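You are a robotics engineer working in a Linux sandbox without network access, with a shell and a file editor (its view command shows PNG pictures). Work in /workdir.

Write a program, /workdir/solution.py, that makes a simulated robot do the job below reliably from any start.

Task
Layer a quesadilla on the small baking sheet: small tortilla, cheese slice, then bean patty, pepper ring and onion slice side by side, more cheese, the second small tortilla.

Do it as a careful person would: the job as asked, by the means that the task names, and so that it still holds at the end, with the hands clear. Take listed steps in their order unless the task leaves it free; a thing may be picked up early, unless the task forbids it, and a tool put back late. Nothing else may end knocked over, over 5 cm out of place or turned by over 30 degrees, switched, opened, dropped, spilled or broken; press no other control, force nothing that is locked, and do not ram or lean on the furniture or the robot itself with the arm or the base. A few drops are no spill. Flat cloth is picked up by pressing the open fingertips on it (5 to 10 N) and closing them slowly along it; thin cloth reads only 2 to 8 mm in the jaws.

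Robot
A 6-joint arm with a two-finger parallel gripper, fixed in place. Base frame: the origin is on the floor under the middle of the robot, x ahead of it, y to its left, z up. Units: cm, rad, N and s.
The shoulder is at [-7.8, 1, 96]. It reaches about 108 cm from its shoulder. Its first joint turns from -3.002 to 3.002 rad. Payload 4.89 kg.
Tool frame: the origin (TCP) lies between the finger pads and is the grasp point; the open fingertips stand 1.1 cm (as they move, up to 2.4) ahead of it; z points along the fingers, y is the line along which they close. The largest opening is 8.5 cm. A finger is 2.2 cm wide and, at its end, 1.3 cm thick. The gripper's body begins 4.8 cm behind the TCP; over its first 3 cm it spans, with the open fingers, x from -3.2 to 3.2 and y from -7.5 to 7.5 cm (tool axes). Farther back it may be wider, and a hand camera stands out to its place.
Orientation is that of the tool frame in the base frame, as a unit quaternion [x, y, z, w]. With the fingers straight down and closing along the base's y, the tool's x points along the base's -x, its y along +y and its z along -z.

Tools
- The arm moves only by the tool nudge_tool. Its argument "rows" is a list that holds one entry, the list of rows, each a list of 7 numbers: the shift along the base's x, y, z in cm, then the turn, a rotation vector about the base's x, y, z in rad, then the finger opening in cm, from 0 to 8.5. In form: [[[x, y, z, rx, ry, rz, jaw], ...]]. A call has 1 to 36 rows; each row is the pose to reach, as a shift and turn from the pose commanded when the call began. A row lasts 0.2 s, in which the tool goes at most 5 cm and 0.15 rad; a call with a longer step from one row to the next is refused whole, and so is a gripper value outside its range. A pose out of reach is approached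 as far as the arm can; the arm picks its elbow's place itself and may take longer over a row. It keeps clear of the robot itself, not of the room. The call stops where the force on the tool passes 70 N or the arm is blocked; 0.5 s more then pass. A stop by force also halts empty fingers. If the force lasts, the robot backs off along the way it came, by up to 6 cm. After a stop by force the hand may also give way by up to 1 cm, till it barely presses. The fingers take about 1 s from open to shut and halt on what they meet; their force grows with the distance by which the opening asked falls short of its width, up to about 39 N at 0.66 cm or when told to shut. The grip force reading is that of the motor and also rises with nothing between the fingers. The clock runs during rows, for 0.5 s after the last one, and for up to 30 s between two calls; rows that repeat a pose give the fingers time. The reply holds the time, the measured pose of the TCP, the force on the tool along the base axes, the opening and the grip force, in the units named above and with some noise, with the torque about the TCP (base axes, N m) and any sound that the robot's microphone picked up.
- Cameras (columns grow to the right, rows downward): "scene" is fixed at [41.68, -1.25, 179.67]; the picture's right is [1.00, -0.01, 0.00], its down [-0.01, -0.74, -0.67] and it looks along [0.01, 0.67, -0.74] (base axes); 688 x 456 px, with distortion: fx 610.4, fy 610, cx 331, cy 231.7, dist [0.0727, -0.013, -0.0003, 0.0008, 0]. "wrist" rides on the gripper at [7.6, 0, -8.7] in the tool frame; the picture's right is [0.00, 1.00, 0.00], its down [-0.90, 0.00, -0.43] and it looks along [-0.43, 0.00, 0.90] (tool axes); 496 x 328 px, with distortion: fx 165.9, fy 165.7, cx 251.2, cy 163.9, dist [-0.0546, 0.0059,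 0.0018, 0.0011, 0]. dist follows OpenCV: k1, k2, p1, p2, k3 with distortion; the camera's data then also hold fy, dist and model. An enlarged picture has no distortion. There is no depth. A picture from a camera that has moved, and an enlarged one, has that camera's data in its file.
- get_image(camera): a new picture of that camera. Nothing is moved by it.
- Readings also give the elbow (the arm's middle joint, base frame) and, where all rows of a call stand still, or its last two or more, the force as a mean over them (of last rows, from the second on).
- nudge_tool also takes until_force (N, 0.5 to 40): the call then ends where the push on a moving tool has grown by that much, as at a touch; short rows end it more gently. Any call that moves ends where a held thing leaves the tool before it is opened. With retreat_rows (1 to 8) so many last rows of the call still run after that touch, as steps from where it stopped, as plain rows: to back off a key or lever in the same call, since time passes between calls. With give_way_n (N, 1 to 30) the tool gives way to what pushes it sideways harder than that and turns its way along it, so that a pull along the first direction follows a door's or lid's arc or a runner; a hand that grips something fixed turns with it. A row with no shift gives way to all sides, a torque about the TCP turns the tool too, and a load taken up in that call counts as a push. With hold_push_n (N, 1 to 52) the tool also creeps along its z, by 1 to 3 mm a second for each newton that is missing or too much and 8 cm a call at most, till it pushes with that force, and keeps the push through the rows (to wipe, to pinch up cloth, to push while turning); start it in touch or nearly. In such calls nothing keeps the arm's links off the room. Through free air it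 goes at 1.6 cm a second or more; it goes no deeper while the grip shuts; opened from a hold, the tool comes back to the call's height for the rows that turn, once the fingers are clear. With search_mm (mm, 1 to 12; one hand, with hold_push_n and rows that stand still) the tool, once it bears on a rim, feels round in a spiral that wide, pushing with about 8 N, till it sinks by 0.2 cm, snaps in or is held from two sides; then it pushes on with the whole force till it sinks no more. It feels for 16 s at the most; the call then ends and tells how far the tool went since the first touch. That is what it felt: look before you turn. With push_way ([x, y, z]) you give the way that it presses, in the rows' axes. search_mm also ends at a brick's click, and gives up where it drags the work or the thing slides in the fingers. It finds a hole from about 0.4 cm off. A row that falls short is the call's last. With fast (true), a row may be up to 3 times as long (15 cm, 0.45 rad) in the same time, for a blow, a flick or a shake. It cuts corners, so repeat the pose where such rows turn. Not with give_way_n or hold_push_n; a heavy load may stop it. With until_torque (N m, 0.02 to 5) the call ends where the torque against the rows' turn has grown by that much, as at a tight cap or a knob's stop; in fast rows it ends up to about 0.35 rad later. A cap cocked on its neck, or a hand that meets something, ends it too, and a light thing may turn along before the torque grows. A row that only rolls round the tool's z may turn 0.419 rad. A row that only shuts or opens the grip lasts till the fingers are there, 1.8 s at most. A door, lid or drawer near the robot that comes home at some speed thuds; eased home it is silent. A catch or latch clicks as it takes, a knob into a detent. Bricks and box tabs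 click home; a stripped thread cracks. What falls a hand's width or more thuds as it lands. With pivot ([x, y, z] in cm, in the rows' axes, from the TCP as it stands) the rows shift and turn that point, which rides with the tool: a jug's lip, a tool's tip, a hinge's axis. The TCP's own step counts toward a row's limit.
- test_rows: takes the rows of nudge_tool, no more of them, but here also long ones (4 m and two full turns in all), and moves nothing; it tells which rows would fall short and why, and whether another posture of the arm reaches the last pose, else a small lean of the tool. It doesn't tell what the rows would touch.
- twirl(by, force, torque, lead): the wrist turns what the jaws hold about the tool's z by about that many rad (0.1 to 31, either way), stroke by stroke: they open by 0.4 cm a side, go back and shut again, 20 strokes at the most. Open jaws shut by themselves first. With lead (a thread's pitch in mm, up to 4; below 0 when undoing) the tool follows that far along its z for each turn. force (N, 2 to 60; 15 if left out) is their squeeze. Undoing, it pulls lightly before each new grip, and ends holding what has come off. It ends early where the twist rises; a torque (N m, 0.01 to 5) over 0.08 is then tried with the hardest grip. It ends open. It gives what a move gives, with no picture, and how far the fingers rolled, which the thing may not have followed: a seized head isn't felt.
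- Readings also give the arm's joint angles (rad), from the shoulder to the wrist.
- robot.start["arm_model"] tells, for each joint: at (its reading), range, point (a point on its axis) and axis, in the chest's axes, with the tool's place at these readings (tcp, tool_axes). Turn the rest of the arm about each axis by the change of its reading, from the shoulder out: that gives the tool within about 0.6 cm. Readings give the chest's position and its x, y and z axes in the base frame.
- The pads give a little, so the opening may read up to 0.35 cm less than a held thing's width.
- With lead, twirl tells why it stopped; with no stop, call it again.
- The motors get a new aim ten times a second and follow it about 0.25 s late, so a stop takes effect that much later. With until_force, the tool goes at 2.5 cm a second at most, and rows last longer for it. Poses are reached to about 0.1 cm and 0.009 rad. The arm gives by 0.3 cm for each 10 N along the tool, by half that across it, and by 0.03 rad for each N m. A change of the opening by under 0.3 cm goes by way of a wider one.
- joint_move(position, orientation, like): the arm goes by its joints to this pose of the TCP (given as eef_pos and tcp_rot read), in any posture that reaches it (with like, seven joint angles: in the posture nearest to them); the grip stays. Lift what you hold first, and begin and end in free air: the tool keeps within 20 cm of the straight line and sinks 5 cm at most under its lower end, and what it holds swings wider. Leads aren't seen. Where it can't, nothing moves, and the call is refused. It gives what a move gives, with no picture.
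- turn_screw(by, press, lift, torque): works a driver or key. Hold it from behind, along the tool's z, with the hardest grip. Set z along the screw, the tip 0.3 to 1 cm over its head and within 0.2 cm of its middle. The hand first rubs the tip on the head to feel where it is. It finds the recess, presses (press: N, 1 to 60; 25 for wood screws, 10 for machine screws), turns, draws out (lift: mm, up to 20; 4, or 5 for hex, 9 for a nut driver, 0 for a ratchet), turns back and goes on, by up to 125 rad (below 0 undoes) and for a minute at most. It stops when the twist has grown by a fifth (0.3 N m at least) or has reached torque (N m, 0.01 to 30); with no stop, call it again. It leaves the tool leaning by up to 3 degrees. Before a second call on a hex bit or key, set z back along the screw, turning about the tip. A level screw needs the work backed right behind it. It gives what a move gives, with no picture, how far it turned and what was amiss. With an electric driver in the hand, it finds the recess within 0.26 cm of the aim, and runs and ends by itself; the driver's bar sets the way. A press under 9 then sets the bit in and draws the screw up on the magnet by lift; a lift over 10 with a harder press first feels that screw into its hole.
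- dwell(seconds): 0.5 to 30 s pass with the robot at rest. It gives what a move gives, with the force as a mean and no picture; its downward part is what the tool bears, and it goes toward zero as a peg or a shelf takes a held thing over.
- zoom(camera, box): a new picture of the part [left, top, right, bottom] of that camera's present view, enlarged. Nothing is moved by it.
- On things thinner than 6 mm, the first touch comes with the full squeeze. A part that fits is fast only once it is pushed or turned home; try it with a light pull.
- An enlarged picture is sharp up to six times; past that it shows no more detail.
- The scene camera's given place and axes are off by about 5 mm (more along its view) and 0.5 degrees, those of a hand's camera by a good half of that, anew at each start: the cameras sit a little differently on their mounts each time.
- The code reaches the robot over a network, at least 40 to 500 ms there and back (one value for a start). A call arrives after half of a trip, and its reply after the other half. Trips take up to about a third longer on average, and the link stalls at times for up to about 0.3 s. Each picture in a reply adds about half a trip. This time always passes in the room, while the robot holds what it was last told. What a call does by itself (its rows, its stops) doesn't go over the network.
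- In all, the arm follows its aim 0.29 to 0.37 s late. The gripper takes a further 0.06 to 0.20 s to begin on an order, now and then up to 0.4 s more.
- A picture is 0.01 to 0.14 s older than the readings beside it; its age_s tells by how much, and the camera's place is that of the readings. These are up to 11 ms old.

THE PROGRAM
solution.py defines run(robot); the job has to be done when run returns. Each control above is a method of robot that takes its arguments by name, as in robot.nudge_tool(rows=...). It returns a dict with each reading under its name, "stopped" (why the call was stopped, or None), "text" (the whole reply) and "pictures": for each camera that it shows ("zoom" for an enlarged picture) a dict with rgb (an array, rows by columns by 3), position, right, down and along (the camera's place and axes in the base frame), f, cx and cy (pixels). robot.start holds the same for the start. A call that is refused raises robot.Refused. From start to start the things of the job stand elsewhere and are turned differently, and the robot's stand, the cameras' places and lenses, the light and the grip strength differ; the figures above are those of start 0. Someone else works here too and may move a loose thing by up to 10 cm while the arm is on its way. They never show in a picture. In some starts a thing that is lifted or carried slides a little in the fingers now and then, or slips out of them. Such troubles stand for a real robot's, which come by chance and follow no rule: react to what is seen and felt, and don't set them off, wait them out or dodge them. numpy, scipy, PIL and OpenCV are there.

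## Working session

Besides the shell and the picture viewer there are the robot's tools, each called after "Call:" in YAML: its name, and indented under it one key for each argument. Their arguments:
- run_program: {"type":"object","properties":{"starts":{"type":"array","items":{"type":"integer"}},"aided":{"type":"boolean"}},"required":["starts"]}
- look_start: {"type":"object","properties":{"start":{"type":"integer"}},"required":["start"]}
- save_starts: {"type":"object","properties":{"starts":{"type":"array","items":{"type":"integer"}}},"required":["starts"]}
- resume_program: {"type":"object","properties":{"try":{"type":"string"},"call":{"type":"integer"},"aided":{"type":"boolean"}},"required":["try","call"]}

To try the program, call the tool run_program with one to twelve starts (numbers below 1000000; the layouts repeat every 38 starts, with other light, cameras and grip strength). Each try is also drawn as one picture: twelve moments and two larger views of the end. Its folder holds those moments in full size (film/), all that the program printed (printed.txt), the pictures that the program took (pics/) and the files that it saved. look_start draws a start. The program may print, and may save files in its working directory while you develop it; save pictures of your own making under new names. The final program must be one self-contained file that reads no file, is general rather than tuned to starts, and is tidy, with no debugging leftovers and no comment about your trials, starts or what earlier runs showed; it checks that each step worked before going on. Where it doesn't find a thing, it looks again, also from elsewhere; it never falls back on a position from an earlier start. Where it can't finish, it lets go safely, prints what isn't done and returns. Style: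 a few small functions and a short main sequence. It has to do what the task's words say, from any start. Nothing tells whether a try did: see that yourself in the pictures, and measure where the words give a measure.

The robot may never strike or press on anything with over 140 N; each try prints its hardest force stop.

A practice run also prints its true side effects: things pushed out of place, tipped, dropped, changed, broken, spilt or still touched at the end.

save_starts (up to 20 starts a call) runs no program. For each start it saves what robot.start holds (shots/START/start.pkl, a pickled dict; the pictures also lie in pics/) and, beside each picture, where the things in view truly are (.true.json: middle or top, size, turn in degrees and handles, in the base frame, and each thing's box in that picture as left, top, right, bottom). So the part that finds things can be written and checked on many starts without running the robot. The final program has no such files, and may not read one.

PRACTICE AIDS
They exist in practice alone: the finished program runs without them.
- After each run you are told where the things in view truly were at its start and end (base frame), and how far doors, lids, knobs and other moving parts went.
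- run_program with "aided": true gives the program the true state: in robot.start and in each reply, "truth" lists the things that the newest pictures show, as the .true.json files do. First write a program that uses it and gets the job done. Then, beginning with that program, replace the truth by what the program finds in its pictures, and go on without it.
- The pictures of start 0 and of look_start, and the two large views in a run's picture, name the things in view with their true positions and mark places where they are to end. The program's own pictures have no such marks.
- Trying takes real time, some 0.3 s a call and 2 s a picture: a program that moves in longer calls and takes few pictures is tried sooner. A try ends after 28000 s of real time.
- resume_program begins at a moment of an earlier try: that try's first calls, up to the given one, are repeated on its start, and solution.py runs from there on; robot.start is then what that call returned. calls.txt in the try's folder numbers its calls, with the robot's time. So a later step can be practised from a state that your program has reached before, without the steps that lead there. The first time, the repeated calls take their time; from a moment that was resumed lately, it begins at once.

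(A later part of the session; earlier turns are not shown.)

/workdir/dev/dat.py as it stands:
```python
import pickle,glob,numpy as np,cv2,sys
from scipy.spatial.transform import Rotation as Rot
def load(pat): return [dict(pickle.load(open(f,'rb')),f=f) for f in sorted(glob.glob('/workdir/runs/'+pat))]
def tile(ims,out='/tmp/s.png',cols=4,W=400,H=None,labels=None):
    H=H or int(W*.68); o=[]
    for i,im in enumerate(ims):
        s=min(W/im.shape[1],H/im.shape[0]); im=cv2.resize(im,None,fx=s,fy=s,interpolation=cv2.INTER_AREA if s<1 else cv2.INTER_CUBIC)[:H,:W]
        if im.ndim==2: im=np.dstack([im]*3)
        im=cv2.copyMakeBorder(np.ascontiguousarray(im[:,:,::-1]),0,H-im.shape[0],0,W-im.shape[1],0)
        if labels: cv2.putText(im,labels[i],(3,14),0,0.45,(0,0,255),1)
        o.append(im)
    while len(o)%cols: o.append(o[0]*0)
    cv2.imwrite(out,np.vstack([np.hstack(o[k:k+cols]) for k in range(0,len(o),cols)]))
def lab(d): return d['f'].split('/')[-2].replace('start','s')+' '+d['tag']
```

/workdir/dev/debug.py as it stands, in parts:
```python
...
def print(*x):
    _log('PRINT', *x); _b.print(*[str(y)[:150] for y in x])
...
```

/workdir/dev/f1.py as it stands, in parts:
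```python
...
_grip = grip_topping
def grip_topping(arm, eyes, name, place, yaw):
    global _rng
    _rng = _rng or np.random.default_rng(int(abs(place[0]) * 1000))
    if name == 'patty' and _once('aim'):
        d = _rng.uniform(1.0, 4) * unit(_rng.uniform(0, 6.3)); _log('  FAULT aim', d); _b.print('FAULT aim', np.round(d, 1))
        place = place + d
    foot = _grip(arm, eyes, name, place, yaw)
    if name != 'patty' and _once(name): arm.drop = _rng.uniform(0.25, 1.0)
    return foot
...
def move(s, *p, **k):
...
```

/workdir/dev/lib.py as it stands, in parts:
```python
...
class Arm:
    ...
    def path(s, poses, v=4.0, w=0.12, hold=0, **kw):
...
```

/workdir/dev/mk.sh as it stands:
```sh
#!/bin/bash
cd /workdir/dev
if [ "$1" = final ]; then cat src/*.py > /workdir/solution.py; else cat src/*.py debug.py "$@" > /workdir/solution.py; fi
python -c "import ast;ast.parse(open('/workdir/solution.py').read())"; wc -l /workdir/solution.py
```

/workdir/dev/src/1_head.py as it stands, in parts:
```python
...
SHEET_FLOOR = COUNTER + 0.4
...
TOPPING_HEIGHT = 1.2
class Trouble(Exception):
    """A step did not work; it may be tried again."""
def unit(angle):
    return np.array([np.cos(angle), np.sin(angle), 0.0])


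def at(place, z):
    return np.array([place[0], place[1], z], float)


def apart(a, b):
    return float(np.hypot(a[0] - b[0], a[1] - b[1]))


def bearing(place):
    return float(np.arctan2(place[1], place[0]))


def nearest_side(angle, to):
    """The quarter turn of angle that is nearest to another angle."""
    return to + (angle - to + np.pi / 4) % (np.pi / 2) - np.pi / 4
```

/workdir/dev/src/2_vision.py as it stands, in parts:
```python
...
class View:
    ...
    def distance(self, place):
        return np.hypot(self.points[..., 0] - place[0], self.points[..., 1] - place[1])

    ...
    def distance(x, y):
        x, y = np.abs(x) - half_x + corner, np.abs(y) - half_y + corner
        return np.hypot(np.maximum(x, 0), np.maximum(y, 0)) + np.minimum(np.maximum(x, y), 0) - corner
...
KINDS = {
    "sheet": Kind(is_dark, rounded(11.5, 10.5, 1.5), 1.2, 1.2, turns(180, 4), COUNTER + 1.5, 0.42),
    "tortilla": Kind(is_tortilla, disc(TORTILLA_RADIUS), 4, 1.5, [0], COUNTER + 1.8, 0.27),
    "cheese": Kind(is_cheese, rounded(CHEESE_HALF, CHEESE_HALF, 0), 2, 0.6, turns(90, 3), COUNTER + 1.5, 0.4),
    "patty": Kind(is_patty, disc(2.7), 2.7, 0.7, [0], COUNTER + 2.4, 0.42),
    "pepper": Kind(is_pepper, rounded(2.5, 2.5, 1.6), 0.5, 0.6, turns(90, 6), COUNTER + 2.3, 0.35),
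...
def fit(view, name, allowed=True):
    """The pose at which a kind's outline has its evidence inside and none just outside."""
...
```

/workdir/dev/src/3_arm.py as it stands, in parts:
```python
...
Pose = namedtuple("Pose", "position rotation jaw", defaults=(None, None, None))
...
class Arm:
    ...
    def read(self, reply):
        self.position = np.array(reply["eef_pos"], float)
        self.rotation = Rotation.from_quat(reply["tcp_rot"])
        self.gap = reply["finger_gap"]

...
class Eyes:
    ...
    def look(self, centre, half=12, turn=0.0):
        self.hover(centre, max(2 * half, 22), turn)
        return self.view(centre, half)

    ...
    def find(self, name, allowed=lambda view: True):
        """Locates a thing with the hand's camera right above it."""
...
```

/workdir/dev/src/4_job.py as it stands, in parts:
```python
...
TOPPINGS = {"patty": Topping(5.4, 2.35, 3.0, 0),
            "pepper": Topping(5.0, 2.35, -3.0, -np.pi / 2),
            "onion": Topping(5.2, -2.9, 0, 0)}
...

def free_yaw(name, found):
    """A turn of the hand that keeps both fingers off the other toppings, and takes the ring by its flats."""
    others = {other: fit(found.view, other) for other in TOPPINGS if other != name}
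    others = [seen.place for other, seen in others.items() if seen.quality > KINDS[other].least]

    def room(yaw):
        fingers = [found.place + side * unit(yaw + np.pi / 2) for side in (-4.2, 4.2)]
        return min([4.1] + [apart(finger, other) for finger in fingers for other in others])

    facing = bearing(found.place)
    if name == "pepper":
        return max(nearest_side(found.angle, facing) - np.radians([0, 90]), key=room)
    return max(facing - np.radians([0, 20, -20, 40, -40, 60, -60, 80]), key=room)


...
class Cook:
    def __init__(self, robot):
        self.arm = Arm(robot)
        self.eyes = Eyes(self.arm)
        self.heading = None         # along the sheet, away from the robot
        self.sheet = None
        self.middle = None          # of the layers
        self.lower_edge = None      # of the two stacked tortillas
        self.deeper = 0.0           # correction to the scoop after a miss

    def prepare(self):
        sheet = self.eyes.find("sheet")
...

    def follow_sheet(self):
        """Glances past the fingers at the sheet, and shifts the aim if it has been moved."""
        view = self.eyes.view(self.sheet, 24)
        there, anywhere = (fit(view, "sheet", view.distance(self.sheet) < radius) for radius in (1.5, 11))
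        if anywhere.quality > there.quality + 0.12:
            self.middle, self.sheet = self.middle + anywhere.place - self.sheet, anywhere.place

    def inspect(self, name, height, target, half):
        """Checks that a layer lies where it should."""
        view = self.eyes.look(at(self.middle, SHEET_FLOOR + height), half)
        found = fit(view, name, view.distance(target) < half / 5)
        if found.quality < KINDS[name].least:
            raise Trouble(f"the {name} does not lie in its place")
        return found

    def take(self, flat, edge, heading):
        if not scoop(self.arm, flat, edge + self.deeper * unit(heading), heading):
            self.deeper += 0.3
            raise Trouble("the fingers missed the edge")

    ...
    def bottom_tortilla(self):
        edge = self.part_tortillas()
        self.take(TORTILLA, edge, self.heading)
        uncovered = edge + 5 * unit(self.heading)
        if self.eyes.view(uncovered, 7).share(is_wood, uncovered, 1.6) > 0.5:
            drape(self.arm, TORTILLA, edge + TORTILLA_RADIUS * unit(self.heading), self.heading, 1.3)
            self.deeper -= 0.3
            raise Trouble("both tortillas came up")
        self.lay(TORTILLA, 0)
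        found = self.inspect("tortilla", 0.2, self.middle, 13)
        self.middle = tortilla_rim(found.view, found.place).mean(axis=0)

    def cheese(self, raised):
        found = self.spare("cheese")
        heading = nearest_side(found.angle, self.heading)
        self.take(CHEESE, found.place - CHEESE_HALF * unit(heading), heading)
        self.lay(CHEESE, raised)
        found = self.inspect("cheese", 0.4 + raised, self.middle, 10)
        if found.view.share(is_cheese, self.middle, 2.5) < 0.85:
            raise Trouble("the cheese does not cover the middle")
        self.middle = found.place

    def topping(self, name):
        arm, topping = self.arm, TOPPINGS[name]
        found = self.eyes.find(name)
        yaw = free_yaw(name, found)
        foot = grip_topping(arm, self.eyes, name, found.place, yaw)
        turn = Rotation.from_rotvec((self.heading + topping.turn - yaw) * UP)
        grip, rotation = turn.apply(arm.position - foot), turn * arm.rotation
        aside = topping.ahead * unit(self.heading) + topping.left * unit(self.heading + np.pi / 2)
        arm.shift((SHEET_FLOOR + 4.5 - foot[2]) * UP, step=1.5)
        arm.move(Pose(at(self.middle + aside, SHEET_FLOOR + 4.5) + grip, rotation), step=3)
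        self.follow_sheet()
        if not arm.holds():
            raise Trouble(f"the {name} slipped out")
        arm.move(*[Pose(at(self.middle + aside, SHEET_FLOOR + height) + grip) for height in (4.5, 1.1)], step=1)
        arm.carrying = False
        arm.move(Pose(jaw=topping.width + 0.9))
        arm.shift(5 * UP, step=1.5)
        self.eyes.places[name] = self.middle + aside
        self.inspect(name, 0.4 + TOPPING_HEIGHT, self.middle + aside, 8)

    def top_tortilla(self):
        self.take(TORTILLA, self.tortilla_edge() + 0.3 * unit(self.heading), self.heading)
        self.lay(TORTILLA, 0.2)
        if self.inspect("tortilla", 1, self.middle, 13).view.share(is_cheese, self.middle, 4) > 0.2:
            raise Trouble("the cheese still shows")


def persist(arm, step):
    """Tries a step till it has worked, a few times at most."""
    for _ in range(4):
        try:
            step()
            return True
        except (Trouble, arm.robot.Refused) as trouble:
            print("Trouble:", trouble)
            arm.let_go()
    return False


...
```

Call:
run_program:
  starts: [68,69,70,71,72,73]

```text
start 68: the program ran to its end; ended at 260 s after 185 calls; force stops 0; side effects: none; picture: runs/031_start68/film.png
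truly, at the start (base frame, cm): small tortilla middle [40.5, 69.2, 93.3]; small tortilla middle [41.1, 69.4, 93.5]; cheese slice middle [69.8, 38.6, 93.0]; cheese slice middle [77.1, 32.3, 93.0]; red pepper ring middle [77.7, 50.0, 93.5], turned -21.0 degrees; onion slice middle [78.8, 41.7, 93.5], turned -41.0 degrees; black bean patty middle [87.2, 41.8, 93.5], turned -41.0 degrees; small baking sheet middle [58.5, 55.6, 92.3], turned -43.0 degrees
truly, at the end (base frame, cm): small tortilla middle [40.4, 69.1, 93.3]; small tortilla middle [57.8, 56.0, 92.0]; cheese slice middle [70.0, 38.8, 93.0]; cheese slice middle [58.0, 56.0, 92.2]; red pepper ring middle [73.1, 53.7, 92.8], turned -30.0 degrees; onion slice middle [79.0, 41.9, 93.5], turned -40.0 degrees; black bean patty middle [57.3, 59.8, 92.9], turned -13.0 degrees; small baking sheet middle [58.0, 56.2, 92.3], turned -40.0 degrees
truly, parts that move: narrow cupboard drawer slides from 0 (shut) to 475 (open) mm: 0 at the start, 0 to 0 on the way, 0 at the end; right wide cupboard door turns from 0 (shut) to 108 (open) degrees: 0 at the start, 0 to 0 on the way, 0 at the end; left wide cupboard door turns from 0 (shut) to 108 (open) degrees: 0 at the start, 0 to 0 on the way, 0 at the end
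FAULT aim [1.3 1.1 0. ]
Trouble: the fingers missed the patty
FAULT drop 0.28 [73.4 51.8 99. ]
Trouble: dropped
Trouble: the fingers missed the pepper
Trouble: the fingers missed the pepper
Trouble: the fingers missed the pepper
Not done: pepper ring, onion slice, second cheese slice, top tortilla

start 69: the program ran to its end; ended at 415 s after 220 calls; force stops 0; side effects: serving plate was pushed out of place; turner was pushed out of place; picture: runs/031_start69/film.png
truly, at the start (base frame, cm): small tortilla middle [27.9, 65.6, 93.3]; small tortilla middle [28.4, 65.9, 93.5]; cheese slice middle [57.0, 36.6, 93.0]; cheese slice middle [61.8, 28.3, 93.0]; red pepper ring middle [68.2, 44.8, 93.5], turned -40.0 degrees; onion slice middle [66.5, 36.5, 93.5], turned -60.0 degrees; black bean patty middle [74.5, 33.9, 93.5], turned -60.0 degrees; small baking sheet middle [45.7, 54.5, 92.3], turned -50.0 degrees; round board middle [28.1, 65.7, 92.4], turned -51.0 degrees
truly, at the end (base frame, cm): small tortilla middle [26.5, 68.9, 93.3]; small tortilla middle [59.5, 68.0, 92.0]; cheese slice middle [59.6, 68.0, 92.2]; cheese slice middle [61.8, 28.3, 93.0]; red pepper ring middle [57.0, 60.0, 92.7], turned 167.0 degrees; onion slice middle [65.2, 50.3, 92.1], turned -85.0 degrees; black bean patty middle [63.5, 68.2, 92.9], turned -120.0 degrees; small baking sheet middle [60.0, 67.7, 92.3], turned -139.0 degrees; round board middle [26.6, 69.2, 92.4], turned -43.0 degrees
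truly, parts that move: narrow cupboard drawer slides from 0 (shut) to 475 (open) mm: 0 at the start, 0 to 0 on the way, 0 at the end
FAULT aim [1.1 2.6 0. ]
Trouble: the patty is not between the fingers
FAULT drop 0.83 [52.5 51.8 98.6]
Trouble: dropped
Trouble: the fingers missed the pepper
Trouble: stopped in row 3: the held thing left the tool; the commanded pose is now the measured one
FAULT drop 0.36 [61.1 44.4 98.6]
Trouble: dropped
Trouble: the onion is not between the fingers
Trouble: the fingers missed the onion
Trouble: the fingers missed the onion
Not done: onion slice, second cheese slice, top tortilla

start 70: the program ran to its end; ended at 403 s after 238 calls; force stops 0; side effects: none; picture: runs/031_start70/film.png
truly, at the start (base frame, cm): small tortilla middle [20.1, 80.8, 93.3]; small tortilla middle [20.4, 81.3, 93.5]; cheese slice middle [49.1, 45.6, 93.0]; cheese slice middle [55.6, 38.5, 93.0]; red pepper ring middle [58.3, 56.0, 93.5], turned -28.0 degrees; onion slice middle [58.4, 47.6, 93.5], turned -48.0 degrees; black bean patty middle [66.8, 46.7, 93.5], turned -48.0 degrees; small baking sheet middle [40.7, 68.6, 92.3], turned -34.0 degrees; chopping board middle [57.5, 46.8, 92.2], turned -48.0 degrees
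truly, at the end (base frame, cm): small tortilla middle [41.3, 67.7, 93.2]; small tortilla middle [40.2, 68.1, 92.0]; small baking sheet middle [40.5, 68.8, 92.3], turned -35.0 degrees; chopping board middle [57.6, 46.9, 92.2], turned -48.0 degrees
FAULT aim [2.2 1.9 0. ]
Trouble: the patty is not between the fingers
FAULT drop 0.95 [45.1 67.6 98.6]
Trouble: dropped
FAULT drop 0.7 [44.8 60.1 98.7]
Trouble: dropped
The quesadilla is layered.

start 71: the program ran to its end; ended at 364 s after 215 calls; force stops 0; side effects: none; picture: runs/031_start71/film.png
truly, at the start (base frame, cm): small tortilla middle [30.2, 72.9, 93.3]; small tortilla middle [30.3, 73.5, 93.5]; cheese slice middle [60.4, 35.8, 93.0]; cheese slice middle [67.8, 29.7, 93.0]; red pepper ring middle [68.0, 47.4, 93.5], turned -20.0 degrees; onion slice middle [69.3, 39.1, 93.5], turned -40.0 degrees; black bean patty middle [77.7, 39.4, 93.5], turned -40.0 degrees; small baking sheet middle [51.2, 55.5, 92.3], turned -41.0 degrees
truly, at the end (base frame, cm): small tortilla middle [30.1, 72.9, 93.3]; small tortilla middle [50.5, 55.6, 92.0]; cheese slice middle [50.7, 55.2, 92.2]; cheese slice middle [68.4, 29.3, 93.0]; red pepper ring middle [54.2, 55.2, 92.9], turned -179.0 degrees; onion slice middle [59.6, 45.2, 92.1], turned -29.0 degrees; black bean patty middle [50.1, 59.0, 92.9], turned -16.0 degrees; small baking sheet middle [51.2, 55.4, 92.3], turned -41.0 degrees
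FAULT aim [-3.2  1.5  0. ]
Trouble: the patty is not between the fingers
FAULT drop 0.55 [60.8 51.8 98.7]
Trouble: dropped
FAULT drop 0.52 [58.7 46.4 98.7]
Trouble: dropped
Trouble: the fingers missed the onion
Trouble: the fingers missed the onion
Trouble: the fingers missed the onion
Not done: onion slice, second cheese slice, top tortilla

start 72: the program ran to its end; ended at 301 s after 204 calls; force stops 0; side effects: none; picture: runs/031_start72/film.png
truly, at the start (base frame, cm): small tortilla middle [38.2, 70.2, 93.3]; small tortilla middle [38.7, 70.5, 93.5]; cheese slice middle [69.4, 35.4, 93.0]; cheese slice middle [78.0, 31.1, 93.0]; red pepper ring middle [74.3, 48.4, 93.5], turned -7.0 degrees; onion slice middle [77.4, 40.6, 93.5], turned -27.0 degrees; black bean patty middle [85.6, 42.7, 93.5], turned -27.0 degrees; small baking sheet middle [57.7, 57.5, 92.3], turned -43.0 degrees; chopping board middle [76.9, 39.5, 92.2], turned -27.0 degrees
truly, at the end (base frame, cm): small tortilla middle [38.2, 70.2, 93.3]; small tortilla middle [57.9, 56.5, 92.0]; cheese slice middle [57.9, 56.2, 92.2]; cheese slice middle [78.0, 31.2, 93.0]; red pepper ring middle [61.7, 56.0, 92.9], turned -86.0 degrees; onion slice middle [66.9, 47.1, 92.1], turned -20.0 degrees; black bean patty middle [58.2, 61.0, 92.9], turned -5.0 degrees; small baking sheet middle [57.7, 57.5, 92.3], turned -43.0 degrees; chopping board middle [76.9, 39.6, 92.2], turned -27.0 degrees
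FAULT aim [-1.2 -0.2  0. ]
FAULT drop 0.39 [69.3 51.4 98.8]
Trouble: dropped
Trouble: the fingers missed the onion
FAULT drop 0.49 [66.8 47.1 98.5]
Trouble: dropped
Trouble: the fingers missed the onion
Trouble: the fingers missed the onion
Not done: onion slice, second cheese slice, top tortilla

start 73: the program ran to its end; ended at 410 s after 240 calls; force stops 0; side effects: none; picture: runs/031_start73/film.png
truly, at the start (base frame, cm): small tortilla middle [38.3, 75.4, 93.3]; small tortilla middle [38.7, 75.8, 93.5]; cheese slice middle [64.2, 39.5, 93.0]; cheese slice middle [69.8, 31.7, 93.0]; red pepper ring middle [74.6, 48.7, 93.5], turned -35.0 degrees; onion slice middle [73.7, 40.4, 93.5], turned -55.0 degrees; black bean patty middle [81.9, 38.5, 93.5], turned -55.0 degrees; small baking sheet middle [56.5, 61.2, 92.3], turned -48.0 degrees
truly, at the end (base frame, cm): small tortilla middle [57.2, 61.1, 93.3]; small tortilla middle [56.4, 61.2, 92.0]; small baking sheet middle [56.5, 61.2, 92.3], turned -48.0 degrees; round board middle [38.5, 75.6, 92.4], turned -48.0 degrees
Trouble: stopped in row 19: the held thing left the tool; the commanded pose is now the measured one
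FAULT aim [1.8 1.2 0. ]
Trouble: the patty is not between the fingers
FAULT drop 0.64 [65.4 56.3 98.5]
Trouble: dropped
FAULT drop 0.54 [62.9 50.7 98.8]
Trouble: dropped
The quesadilla is layered.
```

```bash
cd /workdir; grep -v AIM runs/031_start73/log.txt | cut -c1-170 | grep -n -B14 -A32 "left the tool" | head -64
```

```text
14-#21 hover<tortilla_edge<te<part_tortil t 29.0 [37.44, 67.89, 108.39] F [-0.4, -0.6, 0.8] gap 8.51 0.1  
15-#23 drag<part_tortillas<bottom_tortill t 30.7 [35.73, 72.99, 96.76] F [1.3, -0.1, 0.3] gap 0.32 0.1  
16-#24 touch_down<drag<part_tortillas<bot t 33.2 [35.7, 72.99, 96.25] F [-0.1, 0.2, 0.9] gap 0.32 0.1 stopped in row 9: the force on the tool changed by as much as was asked
17-#25 drag<part_tortillas<bottom_tortill t 35.5 [34.54, 71.89, 96.25] F [1.0, 0.8, 0.9] gap 0.32 0.0  
18-#26 drag<part_tortillas<bottom_tortill t 36.7 [34.45, 71.96, 101.13] F [0.6, 0.6, -0.2] gap 0.32 0.1  
19-#28 hover<look<find<spare<tortilla_edg t 39.0 [41.5, 72.17, 108.42] F [0.0, -0.4, -0.6] gap 8.53 0.1  
20-  FIT v10 find<spare<tortilla_edge<te<part_t tortilla [38.03 75.33 93.3 ] 0 q 0.72 
21-#31 hover<tortilla_edge<te<part_tortil t 41.4 [36.88, 67.71, 108.4] F [0.7, 0.7, 0.3] gap 8.53 0.1  
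22-  OUT 0.96
23-  EDGE [31.56 69.11 93.3 ] 44.0 []
24-#33 scoop<scoop<take<bottom_tortilla<_ t 43.7 [29.67, 67.33, 101.45] F [-0.1, -0.2, -0.6] gap 1.96 0.0  
25-#34 scoop<scoop<take<bottom_tortilla<_ t 45.1 [29.64, 67.44, 97.33] F [-0.5, -0.3, -0.4] gap 1.96 0.0  
26-#35 scoop<scoop<take<bottom_tortilla<_ t 49.1 [29.72, 67.32, 94.55] F [0.6, 0.7, 2.1] gap 1.93 0.1 stopped in row 16: the force on the tool changed by as much as was aske
27-#36 scoop<scoop<take<bottom_tortilla<_ t 51.8 [30.98, 68.69, 94.68] F [-0.2, -0.3, -0.2] gap 1.97 0.1  
28:#37 scoop<scoop<take<bottom_tortilla<_ t 57.1 [31.64, 69.25, 96.22] F [0.0, -1.2, 0.2] gap 0.6 0.1 stopped in row 19: the held thing left the tool; the commanded pose is 
29:PRINT Trouble: stopped in row 19: the held thing left the tool; the commanded pose is now the measured one
30-#38 let_go<_run_code<_run_module_as_ma t 58.4 [31.66, 69.43, 96.79] F [-0.4, -0.4, 1.0] gap 2.11 0.1  
31-#39 let_go<_run_code<_run_module_as_ma t 59.8 [30.12, 68.12, 98.97] F [0.3, 0.2, -0.3] gap 2.11 0.1  
32-#40 let_go<_run_code<_run_module_as_ma t 60.9 [30.13, 68.29, 103.5] F [0.3, -0.6, 0.3] gap 2.11 0.0  
33-#42 hover<look<find<spare<tortilla_edg t 63.3 [41.23, 71.92, 108.32] F [0.5, -0.8, 0.9] gap 8.54 0.0  
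34-  FIT v12 find<spare<tortilla_edge<te<part_t tortilla [38.03 75.33 93.3 ] 0 q 0.71 
35-#45 hover<tortilla_edge<te<part_tortil t 64.8 [36.84, 67.64, 108.09] F [0.2, -0.3, -0.4] gap 8.54 0.1  
36-  OUT 0.9
37-  EDGE [31.6  69.15 93.3 ] 44.0 []
38-#47 scoop<scoop<take<bottom_tortilla<_ t 67.2 [29.99, 67.36, 101.33] F [0.0, -0.8, 0.2] gap 2.04 0.2  
39-#48 scoop<scoop<take<bottom_tortilla<_ t 68.5 [29.96, 67.47, 97.39] F [0.2, -0.3, 0.1] gap 2.04 0.1  
40-#49 scoop<scoop<take<bottom_tortilla<_ t 72.6 [29.78, 67.44, 94.62] F [0.4, 2.2, 1.7] gap 2.0 0.1 stopped in row 16: the force on the tool changed by as much as was asked
41-#50 scoop<scoop<take<bottom_tortilla<_ t 75.4 [31.13, 68.58, 94.69] F [0.1, -0.3, 0.4] gap 2.03 0.0  
42-#51 scoop<scoop<take<bottom_tortilla<_ t 80.8 [31.64, 69.28, 96.27] F [-0.2, 0.3, -0.1] gap 0.48 0.3  
43-#52 scoop<scoop<take<bottom_tortilla<_ t 81.9 [31.64, 69.28, 96.28] F [-0.2, -1.1, -0.5] gap 0.16 28.5  
44-#53 scoop<scoop<take<bottom_tortilla<_ t 85.2 [35.24, 72.61, 114.3] F [-0.1, -0.5, 0.1] gap 0.21 37.2  
45-  SHARE bottom_tortilla is_wood 0.0
46-#55 lay<bottom_tortilla<_run_code<_run t 89.5 [65.65, 70.22, 110.91] F [0.9, -1.8, -0.9] gap 0.12 21.2  
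47-  FIT v15 <genexpr><follow_sheet<lay<bottom_ sheet [56.78 61.46 93.  ] 44 q 0.41 
48-  FIT v15 <genexpr><follow_sheet<lay<bottom_ sheet [56.78 61.46 93.  ] 44 q 0.41 
49-  DRAPE 56.28 61.33 93.0 0.768
50-#57 drape<drape<lay<bottom_tortilla<_r t 100.3 [51.44, 56.67, 97.34] F [0.3, -0.6, -0.1] gap 0.19 31.8  
51-#58 drape<drape<lay<bottom_tortilla<_r t 101.5 [50.71, 55.84, 96.14] F [0.8, 0.3, -0.4] gap 0.16 25.7  
52-#59 drape<drape<lay<bottom_tortilla<_r t 103.0 [51.03, 56.27, 96.6] F [0.0, -0.3, -0.4] gap 1.52 0.1  
53-#60 drape<drape<lay<bottom_tortilla<_r t 104.7 [49.46, 54.61, 97.32] F [0.3, 0.1, -0.8] gap 1.52 0.0  
54-#61 drape<drape<lay<bottom_tortilla<_r t 106.1 [49.61, 54.55, 105.6] F [-0.3, 0.0, 0.0] gap 1.52 0.1  
55-#63 hover<look<inspect<bottom_tortilla t 108.3 [59.5, 57.71, 109.0] F [-0.4, -0.1, -0.2] gap 8.49 0.0  
56-  FIT v16 inspect<bottom_tortilla<_run_code< tortilla [56.28 61.33 92.1 ] 0 q 0.81 
57-#66 hover<look<find<spare<cheese<_run_ t 110.8 [67.71, 36.03, 108.22] F [0.3, 0.0, -1.0] gap 8.49 0.0  
58-  FIT v17 find<spare<cheese<_run_code<_run_m cheese [64.03 39.46 93.  ] 39 q 0.91 
59-  EDGE [60.93 36.94 93.  ] 39.0 []
60-#68 scoop<scoop<take<cheese<_run_code< t 113.4 [59.16, 35.31, 101.52] F [0.5, -0.2, 0.6] gap 2.22 0.0  
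61-#69 scoop<scoop<take<cheese<_run_code< t 114.8 [59.16, 35.31, 97.4] F [0.4, 0.2, 0.2] gap 2.22 0.1  
```

View /workdir/runs/031_start69/film.png

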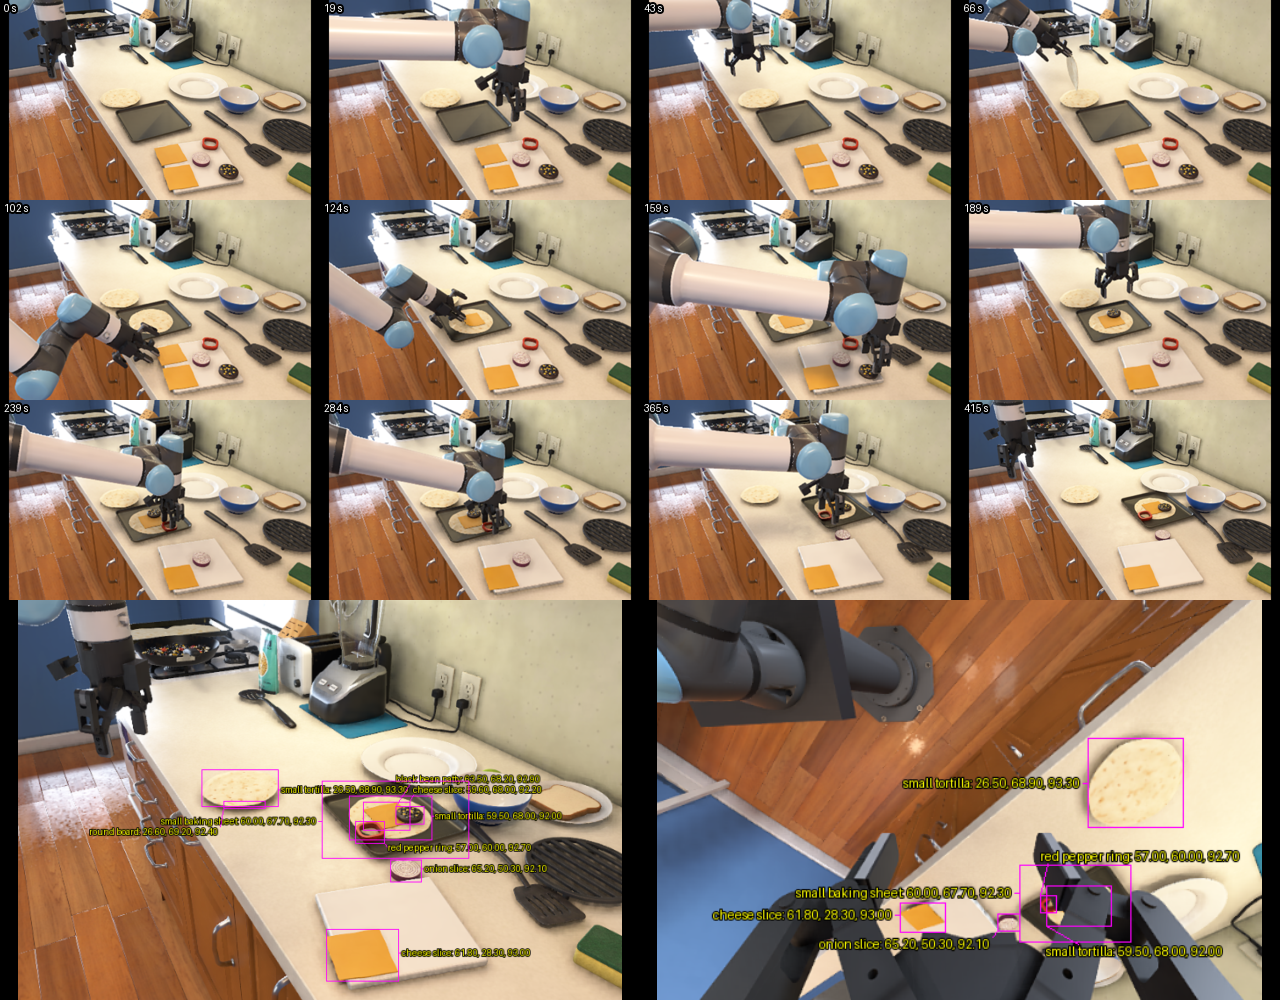

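```bash
cd /workdir; grep -v AIM runs/031_start69/log.txt | cut -c1-150 | sed -n '/Trouble: dropped/,$p' | grep -v "free_yaw\|let_go\|hover" | head -32; cd dev; python - <<'E'
import sys,re; sys.path.insert(0,'.')
from dat import *
ims=[];L=[]
for r in sorted(glob.glob('/workdir/runs/031*')):
    log=open(r+'/log.txt').read()
    vs=[re.search(r'FIT (v\d+) find[^\n]* (pepper|onion) [^\n]* q 0\.[5-9]',part) for part in log.split('Trouble: dropped')[1:]]
    for m in vs:
        if not m: continue
        d=pickle.load(open(r+'/v%03d.pkl'%int(m.group(1)[1:]),'rb')); ims.append(d['pic']['rgb']); L.append(r[-2:]+' '+m.group(1))
tile(ims,cols=4,W=400,H=270,labels=L)
E
```

```text
PRINT Trouble: dropped
  FIT v28 find<topping<_run_code<_run_module pepper [75.96 32.77 93.8 ] 42 q 0.1 
  FIT v29 find<topping<_run_code<_run_module pepper [52.21 52.18 93.8 ] 48 q 0.83 
  FIT v30 find<topping<_run_code<_run_module pepper [52.58 51.93 93.8 ] 48 q 0.86 
#123 grip_topping<grip_topping<topping< t 230.0 [52.6, 51.95, 98.29] F [0.4, -1.2, 0.0] gap 7.2 0.0  
#124 touch_down<grip_topping<grip_toppi t 235.1 [52.56, 51.94, 94.67] F [-0.3, -0.2, 0.8] gap 7.2 0.1 stopped in row 21: the force on the tool changed
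#125 grip_topping<grip_topping<topping< t 236.4 [52.55, 51.92, 95.35] F [-0.2, -0.7, 1.3] gap 7.2 0.0  
  FIT v31 grip_topping<grip_topping<topping< pepper [52.33 51.18 94.32] 60 q 0.44 
#127 grip_topping<grip_topping<topping< t 238.5 [52.55, 51.92, 95.38] F [-0.8, -0.3, 0.2] gap 4.48 0.0  
PRINT Trouble: the fingers missed the pepper
  FIT v32 find<topping<_run_code<_run_module pepper [53.08 51.68 93.8 ] 48 q 0.87 
#135 grip_topping<grip_topping<topping< t 252.2 [53.12, 51.66, 98.41] F [0.8, -0.4, -0.3] gap 7.22 0.1  
#136 touch_down<grip_topping<grip_toppi t 258.3 [53.13, 51.74, 93.81] F [-0.3, 0.2, 0.8] gap 7.3 0.7 stopped in row 26: the force on the tool changed 
#137 grip_topping<grip_topping<topping< t 259.6 [53.13, 51.7, 94.43] F [0.2, -0.2, 0.0] gap 7.25 0.1  
  FIT v33 grip_topping<grip_topping<topping< pepper [52.83 51.43 93.46] 42 q 0.8 
#139 grip_topping<grip_topping<topping< t 262.6 [53.1, 51.87, 95.16] F [-2.9, 5.2, 14.2] gap 4.9 14.1  
#140 topping<_run_code<_run_module_as_m t 264.1 [53.15, 51.65, 96.46] F [0.1, -0.5, 0.5] gap 4.32 0.0 stopped in row 3: the held thing left the tool; 
PRINT Trouble: stopped in row 3: the held thing left the tool; the commanded pose is now the measured one
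  FIT v34 find<topping<_run_code<_run_module pepper [53.33 51.31 93.8 ] 42 q 0.87 
#148 grip_topping<grip_topping<topping< t 278.1 [53.32, 51.32, 98.32] F [0.6, 0.0, 0.0] gap 7.23 0.1  
#149 touch_down<grip_topping<grip_toppi t 284.2 [53.33, 51.25, 93.83] F [0.0, 0.9, 0.8] gap 7.23 0.3 stopped in row 26: the force on the tool changed 
#150 grip_topping<grip_topping<topping< t 285.5 [53.35, 51.26, 94.44] F [0.2, 0.2, 0.0] gap 7.23 0.0  
  FIT v35 grip_topping<grip_topping<topping< pepper [52.96 51.06 93.48] 42 q 0.79 
#152 grip_topping<grip_topping<topping< t 292.0 [53.37, 51.28, 94.6] F [1.5, 0.0, 1.9] gap 5.83 23.7  
#153 topping<_run_code<_run_module_as_m t 293.6 [53.32, 51.34, 98.55] F [0.6, 0.5, 0.2] gap 5.6 24.0  
#154 topping<_run_code<_run_module_as_m t 297.3 [49.14, 53.41, 98.63] F [-0.1, 0.7, -1.9] gap 5.55 24.1  
  FIT v36 <genexpr><follow_sheet<topping<_ru sheet [46.96 54.02 93.  ] 88 q 0.06 
  FIT v36 <genexpr><follow_sheet<topping<_ru sheet [53.46 60.77 93.  ] 148 q 0.27 
#156 topping<_run_code<_run_module_as_m t 304.0 [56.94, 59.53, 95.3] F [-2.1, -1.9, 0.0] gap 5.64 23.9  
#157 topping<_run_code<_run_module_as_m t 305.7 [57.06, 59.58, 95.28] F [-0.3, 0.3, 0.1] gap 5.98 0.0  
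#158 topping<_run_code<_run_module_as_m t 307.4 [56.95, 59.56, 100.28] F [0.0, 0.1, -0.2] gap 5.98 0.0  
  FIT v37 inspect<topping<_run_code<_run_mod pepper [56.84 60.   93.5 ] 30 q 0.91 
```

View /tmp/s.png

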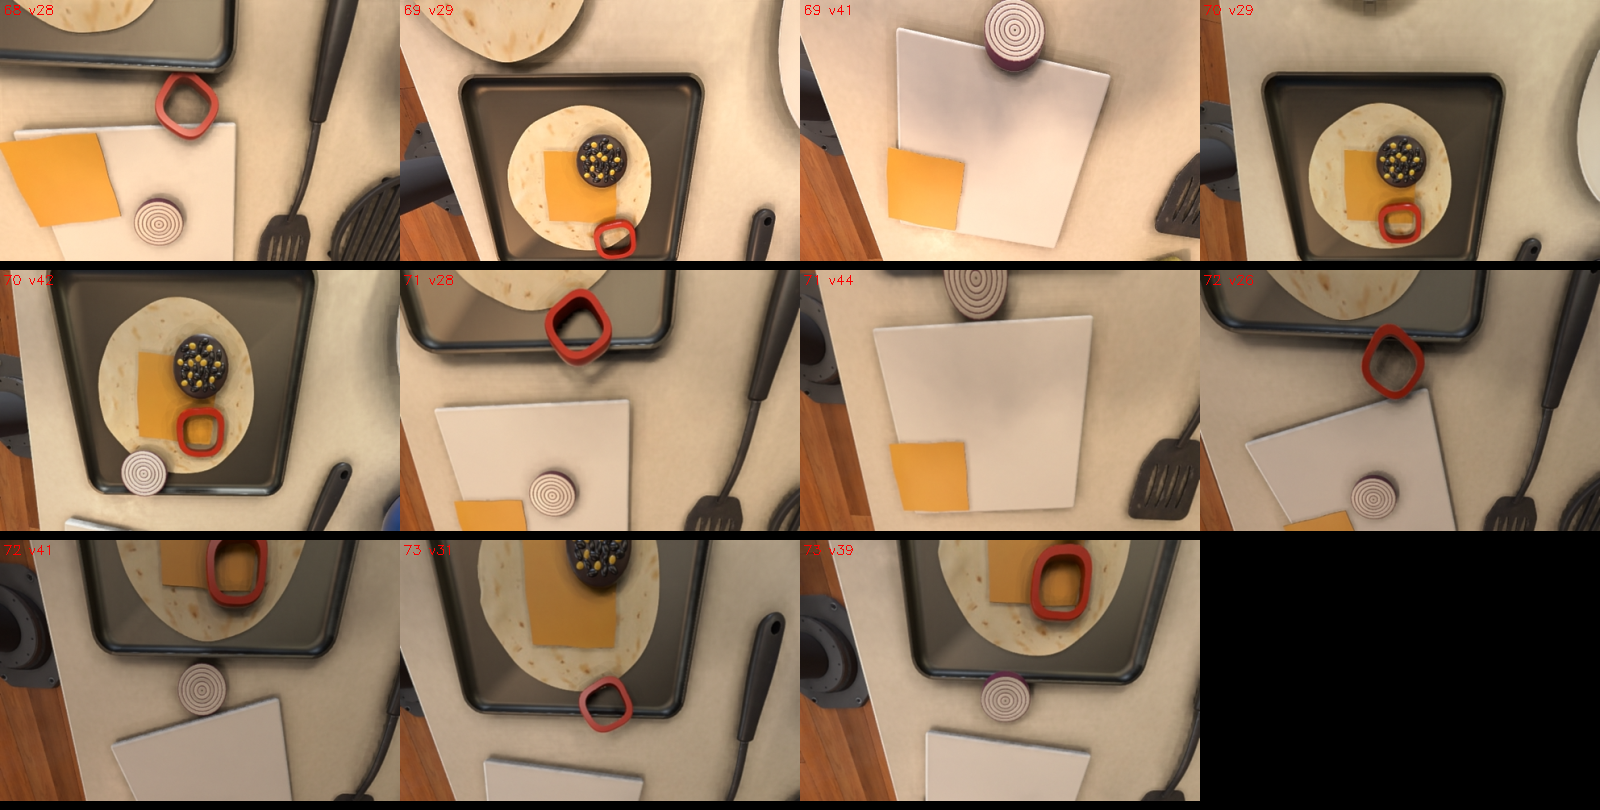

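```bash
cd /workdir; python - <<'E'
import json,glob,numpy as np
D=[]
for s in range(38):
    f=glob.glob(f'/workdir/shots/{s}/pics/*scene.true.json')[0]; T=json.load(open(f)); T=T if isinstance(T,list) else T['things']
    sh=[t for t in T if 'baking' in t['name']]
    if not sh: continue
    sh=sh[0]; k=[k for k in sh if 'turn' in k or 'yaw' in k][0]; a=np.radians(sh[k]); u=np.array([np.cos(a),np.sin(a)]); v=np.array([-u[1],u[0]])
    D.append([max(abs((np.array(t['centre'][:2])-sh['centre'][:2])@u),abs((np.array(t['centre'][:2])-sh['centre'][:2])@v)) for n in('pepper','onion','patty') for t in T if n in t['name']])
print(np.round(np.sort([min(d) for d in D]),1))
E
```

```text
[15.8 16.3 16.6 16.9 17.7 17.7 17.9 18.  18.2 18.2 18.3 18.5 18.7 18.8
 19.  19.1 19.5 19.5 20.  20.8 20.9 21.3 21.3 21.4 21.4 21.6 21.6 21.6
 21.8 21.9 22.1 22.4 22.5 22.7 22.7 22.9 23.1 24.9]
```

```bash
cd /workdir/dev; cp -r src src_bak029; python - <<'E'
p='src/4_job.py'; s=open(p).read()
a=s.index('def free_yaw'); b=s.index('def grip_topping')
s=s[:a]+'''def free_yaw(name, found, beyond_rim, missed):
    """A turn of the hand that keeps the fingers off other toppings and the sheet's rim, and has not failed yet."""
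    others = {other: fit(found.view, other) for other in TOPPINGS if other != name}
    others = [seen.place for other, seen in others.items() if seen.quality > KINDS[other].least]

    def room(yaw):
        fingers = [found.place + side * unit(yaw + np.pi / 2) for side in (-4.2, 4.2)]
        gaps = [apart(finger, other) - 2.7 for finger in fingers for other in others]
        gaps += [beyond_rim(finger) * np.sign(beyond_rim(found.place)) - 1 for finger in fingers]
        return min([1.3] + gaps) - 3 * any(abs(yaw - tried) < 0.13 for tried in missed)

    facing = bearing(found.place)
    flats = nearest_side(found.angle, facing) - np.radians([0, 90] if name == "pepper" else [])
    return max([*flats, *facing - np.radians([0, 15, -15, 30, -30, 45, -45, 60, 75, 90, 105, 120])], key=room)


'''+s[b:]
s=s.replace('''        self.deeper = 0.0           # correction to the scoop after a miss
''','''        self.deeper = 0.0           # correction to the scoop after a miss
        self.missed = []            # turns of the hand that have failed on the present topping
''')
s=s.replace('''    def follow_sheet(self):''','''    def beyond_rim(self, point):
        return max(abs((point - self.sheet) @ unit(self.heading + turn)) for turn in (0, np.pi / 2)) - 11

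    def follow_sheet(self):''')
a=s.index('    def inspect('); b=s.index('    def take(')
s=s[:a]+'''    def inspect(self, name, height, half, aside=0):
        """Checks that a layer lies where it should."""
        for _ in range(2):
            view = self.eyes.look(at(self.middle, SHEET_FLOOR + height), half)
            found = fit(view, name, view.distance(self.middle + aside) < half / 5)
            if found.quality > KINDS[name].least:
                return found
            self.follow_sheet()
        raise Trouble(f"the {name} does not lie in its place")

'''+s[b:]
s=s.replace('self.inspect("tortilla", 0.2, self.middle, 13)','self.inspect("tortilla", 0.2, 13)')
s=s.replace('self.inspect("cheese", 0.4 + raised, self.middle, 10)','self.inspect("cheese", 0.4 + raised, 10)')
s=s.replace('self.inspect("tortilla", 1, self.middle, 13)','self.inspect("tortilla", 1, 13)')
s=s.replace('''        yaw = free_yaw(name, found)
        foot = grip_topping(arm, self.eyes, name, found.place, yaw)
''','''        yaw = free_yaw(name, found, self.beyond_rim, self.missed)
        self.missed.append(yaw)
        foot = grip_topping(arm, self.eyes, name, found.place, yaw)
''')
s=s.replace('''        arm.move(Pose(at(self.middle + aside, SHEET_FLOOR + 4.5) + grip, rotation), step=3)
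''','''        self.missed = []
        arm.move(Pose(at(self.middle + aside, SHEET_FLOOR + 4.5) + grip, rotation), step=3)
''')
s=s.replace('''        self.inspect(name, 0.4 + TOPPING_HEIGHT, self.middle + aside, 8)
''','''        if apart(self.inspect(name, 0.4 + TOPPING_HEIGHT, 8, aside).place, self.middle + aside) > 0.9:
            raise Trouble(f"the {name} lies off its place")
''')
s=s.replace("for _ in range(4):\n        try:","for _ in range(6):\n        try:")
open(p,'w').write(s)
E
./mk.sh f1.py
```

```text
754 /workdir/solution.py
```

Call:
run_program:
  starts: [68,69,71,72,74,75,76,77]

```text
start 68: the program ran to its end; ended at 374 s after 247 calls; force stops 0; side effects: none; picture: runs/032_start68/film.png
truly, at the start (base frame, cm): small tortilla middle [40.5, 69.2, 93.3]; small tortilla middle [41.1, 69.4, 93.5]; cheese slice middle [69.8, 38.6, 93.0]; cheese slice middle [77.1, 32.3, 93.0]; red pepper ring middle [77.7, 50.0, 93.5], turned -21.0 degrees; onion slice middle [78.8, 41.7, 93.5], turned -41.0 degrees; black bean patty middle [87.2, 41.8, 93.5], turned -41.0 degrees; small baking sheet middle [58.5, 55.6, 92.3], turned -43.0 degrees
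truly, at the end (base frame, cm): small tortilla middle [59.2, 55.0, 93.2]; small tortilla middle [58.5, 55.3, 92.0]; small baking sheet middle [58.5, 55.6, 92.3], turned -43.0 degrees
truly, parts that move: narrow cupboard drawer slides from 0 (shut) to 475 (open) mm: 0 at the start, 0 to 0 on the way, 0 at the end; right wide cupboard door turns from 0 (shut) to 108 (open) degrees: 0 at the start, 0 to 0 on the way, 0 at the end; left wide cupboard door turns from 0 (shut) to 108 (open) degrees: 0 at the start, 0 to 0 on the way, 0 at the end
FAULT aim [-2.3 -2.4  0. ]
Trouble: the patty is not between the fingers
FAULT drop 0.76 [66.  53.6 98.7]
Trouble: dropped
FAULT drop 0.63 [64.8 48.8 98.8]
Trouble: dropped
The quesadilla is layered.

start 69: the program ran to its end; ended at 420 s after 220 calls; force stops 0; side effects: none; picture: runs/032_start69/film.png
truly, at the start (base frame, cm): small tortilla middle [27.9, 65.6, 93.3]; small tortilla middle [28.4, 65.9, 93.5]; cheese slice middle [57.0, 36.6, 93.0]; cheese slice middle [61.8, 28.3, 93.0]; red pepper ring middle [68.2, 44.8, 93.5], turned -40.0 degrees; onion slice middle [66.5, 36.5, 93.5], turned -60.0 degrees; black bean patty middle [74.5, 33.9, 93.5], turned -60.0 degrees; small baking sheet middle [45.7, 54.5, 92.3], turned -50.0 degrees; round board middle [28.1, 65.7, 92.4], turned -51.0 degrees
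truly, at the end (base frame, cm): small tortilla middle [45.5, 54.7, 93.3]; small tortilla middle [45.2, 54.2, 92.0]; small baking sheet middle [45.7, 54.5, 92.3], turned -50.0 degrees; round board middle [28.1, 65.7, 92.4], turned -51.0 degrees
truly, parts that move: narrow cupboard drawer slides from 0 (shut) to 475 (open) mm: 0 at the start, 0 to 0 on the way, 0 at the end
FAULT aim [1.1 2.6 0. ]
Trouble: the patty is not between the fingers
FAULT drop 0.83 [52.4 52.  98.6]
Trouble: dropped
FAULT drop 0.36 [58.2 42.3 98.8]
Trouble: dropped
The quesadilla is layered.

start 71: the program ran to its end; ended at 643 s after 575 calls; force stops 0; side effects: none; picture: runs/032_start71/film.png
truly, at the start (base frame, cm): small tortilla middle [30.2, 72.9, 93.3]; small tortilla middle [30.3, 73.5, 93.5]; cheese slice middle [60.4, 35.8, 93.0]; cheese slice middle [67.8, 29.7, 93.0]; red pepper ring middle [68.0, 47.4, 93.5], turned -20.0 degrees; onion slice middle [69.3, 39.1, 93.5], turned -40.0 degrees; black bean patty middle [77.7, 39.4, 93.5], turned -40.0 degrees; small baking sheet middle [51.2, 55.5, 92.3], turned -41.0 degrees
truly, at the end (base frame, cm): small tortilla middle [30.1, 72.9, 93.3]; small tortilla middle [51.1, 54.9, 92.0]; cheese slice middle [51.3, 54.7, 92.2]; cheese slice middle [67.8, 29.8, 93.0]; red pepper ring middle [60.7, 51.6, 93.6], turned -52.0 degrees; onion slice middle [69.4, 39.1, 93.5], turned -40.0 degrees; black bean patty middle [50.6, 58.5, 92.9], turned -3.0 degrees; small baking sheet middle [51.2, 55.5, 92.3], turned -41.0 degrees
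FAULT aim [-3.2  1.5  0. ]
Trouble: the patty is not between the fingers
FAULT drop 0.55 [61.  51.4 98.6]
Trouble: dropped
Trouble: the pepper is nowhere to be seen
Trouble: the pepper is nowhere to be seen
Trouble: the pepper is nowhere to be seen
Trouble: the pepper is nowhere to be seen
Trouble: the pepper is nowhere to be seen
Not done: pepper ring, onion slice, second cheese slice, top tortilla

start 72: the program ran to its end; ended at 381 s after 253 calls; force stops 0; side effects: none; picture: runs/032_start72/film.png
truly, at the start (base frame, cm): small tortilla middle [38.2, 70.2, 93.3]; small tortilla middle [38.7, 70.5, 93.5]; cheese slice middle [69.4, 35.4, 93.0]; cheese slice middle [78.0, 31.1, 93.0]; red pepper ring middle [74.3, 48.4, 93.5], turned -7.0 degrees; onion slice middle [77.4, 40.6, 93.5], turned -27.0 degrees; black bean patty middle [85.6, 42.7, 93.5], turned -27.0 degrees; small baking sheet middle [57.7, 57.5, 92.3], turned -43.0 degrees; chopping board middle [76.9, 39.5, 92.2], turned -27.0 degrees
truly, at the end (base frame, cm): small tortilla middle [57.8, 56.7, 93.3]; small tortilla middle [57.8, 56.6, 92.0]; small baking sheet middle [57.7, 57.5, 92.3], turned -43.0 degrees; chopping board middle [76.9, 39.3, 92.2], turned -25.0 degrees
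FAULT aim [-2.  1.  0.]
Trouble: the fingers missed the patty
FAULT drop 0.29 [70.7 50.7 98.8]
Trouble: dropped
FAULT drop 0.96 [56.5 53.7 98.8]
Trouble: dropped
The quesadilla is layered.

start 74: the program ran to its end; ended at 479 s after 238 calls; force stops 0; side effects: none; picture: runs/032_start74/film.png
truly, at the start (base frame, cm): small tortilla middle [21.9, 66.7, 93.3]; small tortilla middle [22.4, 67.0, 93.5]; cheese slice middle [53.7, 34.8, 93.0]; cheese slice middle [59.5, 27.3, 93.0]; red pepper ring middle [63.6, 44.5, 93.5], turned -32.0 degrees; onion slice middle [63.1, 36.1, 93.5], turned -52.0 degrees; black bean patty middle [71.4, 34.5, 93.5], turned -52.0 degrees; small baking sheet middle [41.9, 48.6, 92.3], turned -43.0 degrees; chopping board middle [62.1, 35.3, 92.2], turned -52.0 degrees; turner middle [72.3, 51.1, 92.5], turned -45.0 degrees
truly, at the end (base frame, cm): small tortilla middle [42.1, 48.5, 93.3]; small tortilla middle [41.7, 48.1, 92.0]; small baking sheet middle [41.9, 48.6, 92.3], turned -43.0 degrees; chopping board middle [62.2, 35.4, 92.2], turned -52.0 degrees; round board middle [22.2, 66.9, 92.4], turned -59.0 degrees; turner middle [72.3, 51.1, 92.5], turned -45.0 degrees
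FAULT aim [-1.9  0.5  0. ]
Trouble: the fingers missed the patty
FAULT drop 0.76 [50.  47.2 98.5]
Trouble: dropped
FAULT drop 0.48 [51.9 40.8 98.8]
Trouble: dropped
The quesadilla is layered.

start 75: the program ran to its end; ended at 497 s after 250 calls; force stops 0; side effects: none; picture: runs/032_start75/film.png
truly, at the start (base frame, cm): small tortilla middle [39.9, 75.2, 93.3]; small tortilla middle [40.4, 75.4, 93.5]; cheese slice middle [66.2, 30.2, 93.0]; cheese slice middle [75.1, 26.6, 93.0]; red pepper ring middle [70.0, 43.5, 93.5], turned -2.0 degrees; onion slice middle [73.7, 36.0, 93.5], turned -22.0 degrees; black bean patty middle [81.7, 38.8, 93.5], turned -22.0 degrees; small baking sheet middle [56.0, 54.4, 92.3], turned -41.0 degrees
truly, at the end (base frame, cm): small tortilla middle [56.5, 53.9, 93.3]; small tortilla middle [54.8, 52.3, 92.0]; red pepper ring middle [60.6, 50.8, 92.8], turned -57.0 degrees; onion slice middle [52.0, 49.3, 93.7], turned 92.0 degrees; small baking sheet middle [56.1, 54.3, 92.3], turned -41.0 degrees
FAULT aim [-0.1 -1.3  0. ]
FAULT drop 0.59 [64.  49.4 98.7]
Trouble: dropped
FAULT drop 0.44 [65.2 43.1 98.7]
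Trouble: dropped
Trouble: the onion lies off its place
Trouble: the fingers missed the onion
The quesadilla is layered.

start 76: the program ran to its end; ended at 370 s after 241 calls; force stops 0; side effects: none; picture: runs/032_start76/film.png
truly, at the start (base frame, cm): small tortilla middle [28.0, 89.1, 93.3]; small tortilla middle [28.2, 89.6, 93.5]; cheese slice middle [53.0, 50.7, 93.0]; cheese slice middle [60.6, 44.8, 93.0]; red pepper ring middle [60.3, 62.5, 93.5], turned -18.0 degrees; onion slice middle [61.9, 54.2, 93.5], turned -38.0 degrees; black bean patty middle [70.3, 54.7, 93.5], turned -38.0 degrees; small baking sheet middle [42.6, 68.8, 92.3], turned -48.0 degrees
truly, at the end (base frame, cm): small tortilla middle [41.3, 66.8, 93.2]; small tortilla middle [41.8, 69.1, 92.1]; small baking sheet middle [42.6, 68.8, 92.3], turned -48.0 degrees
FAULT aim [3.  1.2 0. ]
Trouble: the patty is not between the fingers
FAULT drop 0.92 [45.6 66.4 98.7]
Trouble: dropped
FAULT drop 0.75 [44.3 62.9 98.6]
Trouble: dropped
The quesadilla is layered.

start 77: the program ran to its end; ended at 425 s after 236 calls; force stops 0; side effects: none; picture: runs/032_start77/film.png
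truly, at the start (base frame, cm): small tortilla middle [28.7, 74.9, 93.3]; small tortilla middle [29.2, 75.2, 93.5]; cheese slice middle [53.5, 33.8, 93.0]; cheese slice middle [61.2, 27.9, 93.0]; red pepper ring middle [60.8, 45.6, 93.5], turned -18.0 degrees; onion slice middle [62.3, 37.4, 93.5], turned -38.0 degrees; black bean patty middle [70.8, 38.0, 93.5], turned -38.0 degrees; small baking sheet middle [38.2, 55.4, 92.3], turned -45.0 degrees
truly, at the end (base frame, cm): small tortilla middle [38.3, 55.3, 93.3]; small tortilla middle [38.0, 55.2, 92.0]; small baking sheet middle [38.2, 55.4, 92.3], turned -45.0 degrees
FAULT aim [-1.  -1.1  0. ]
Trouble: the patty lies off its place
FAULT drop 0.74 [46.9 52.1 98.8]
Trouble: dropped
FAULT drop 0.74 [43.  48.9 98.7]
Trouble: dropped
The quesadilla is layered.
```

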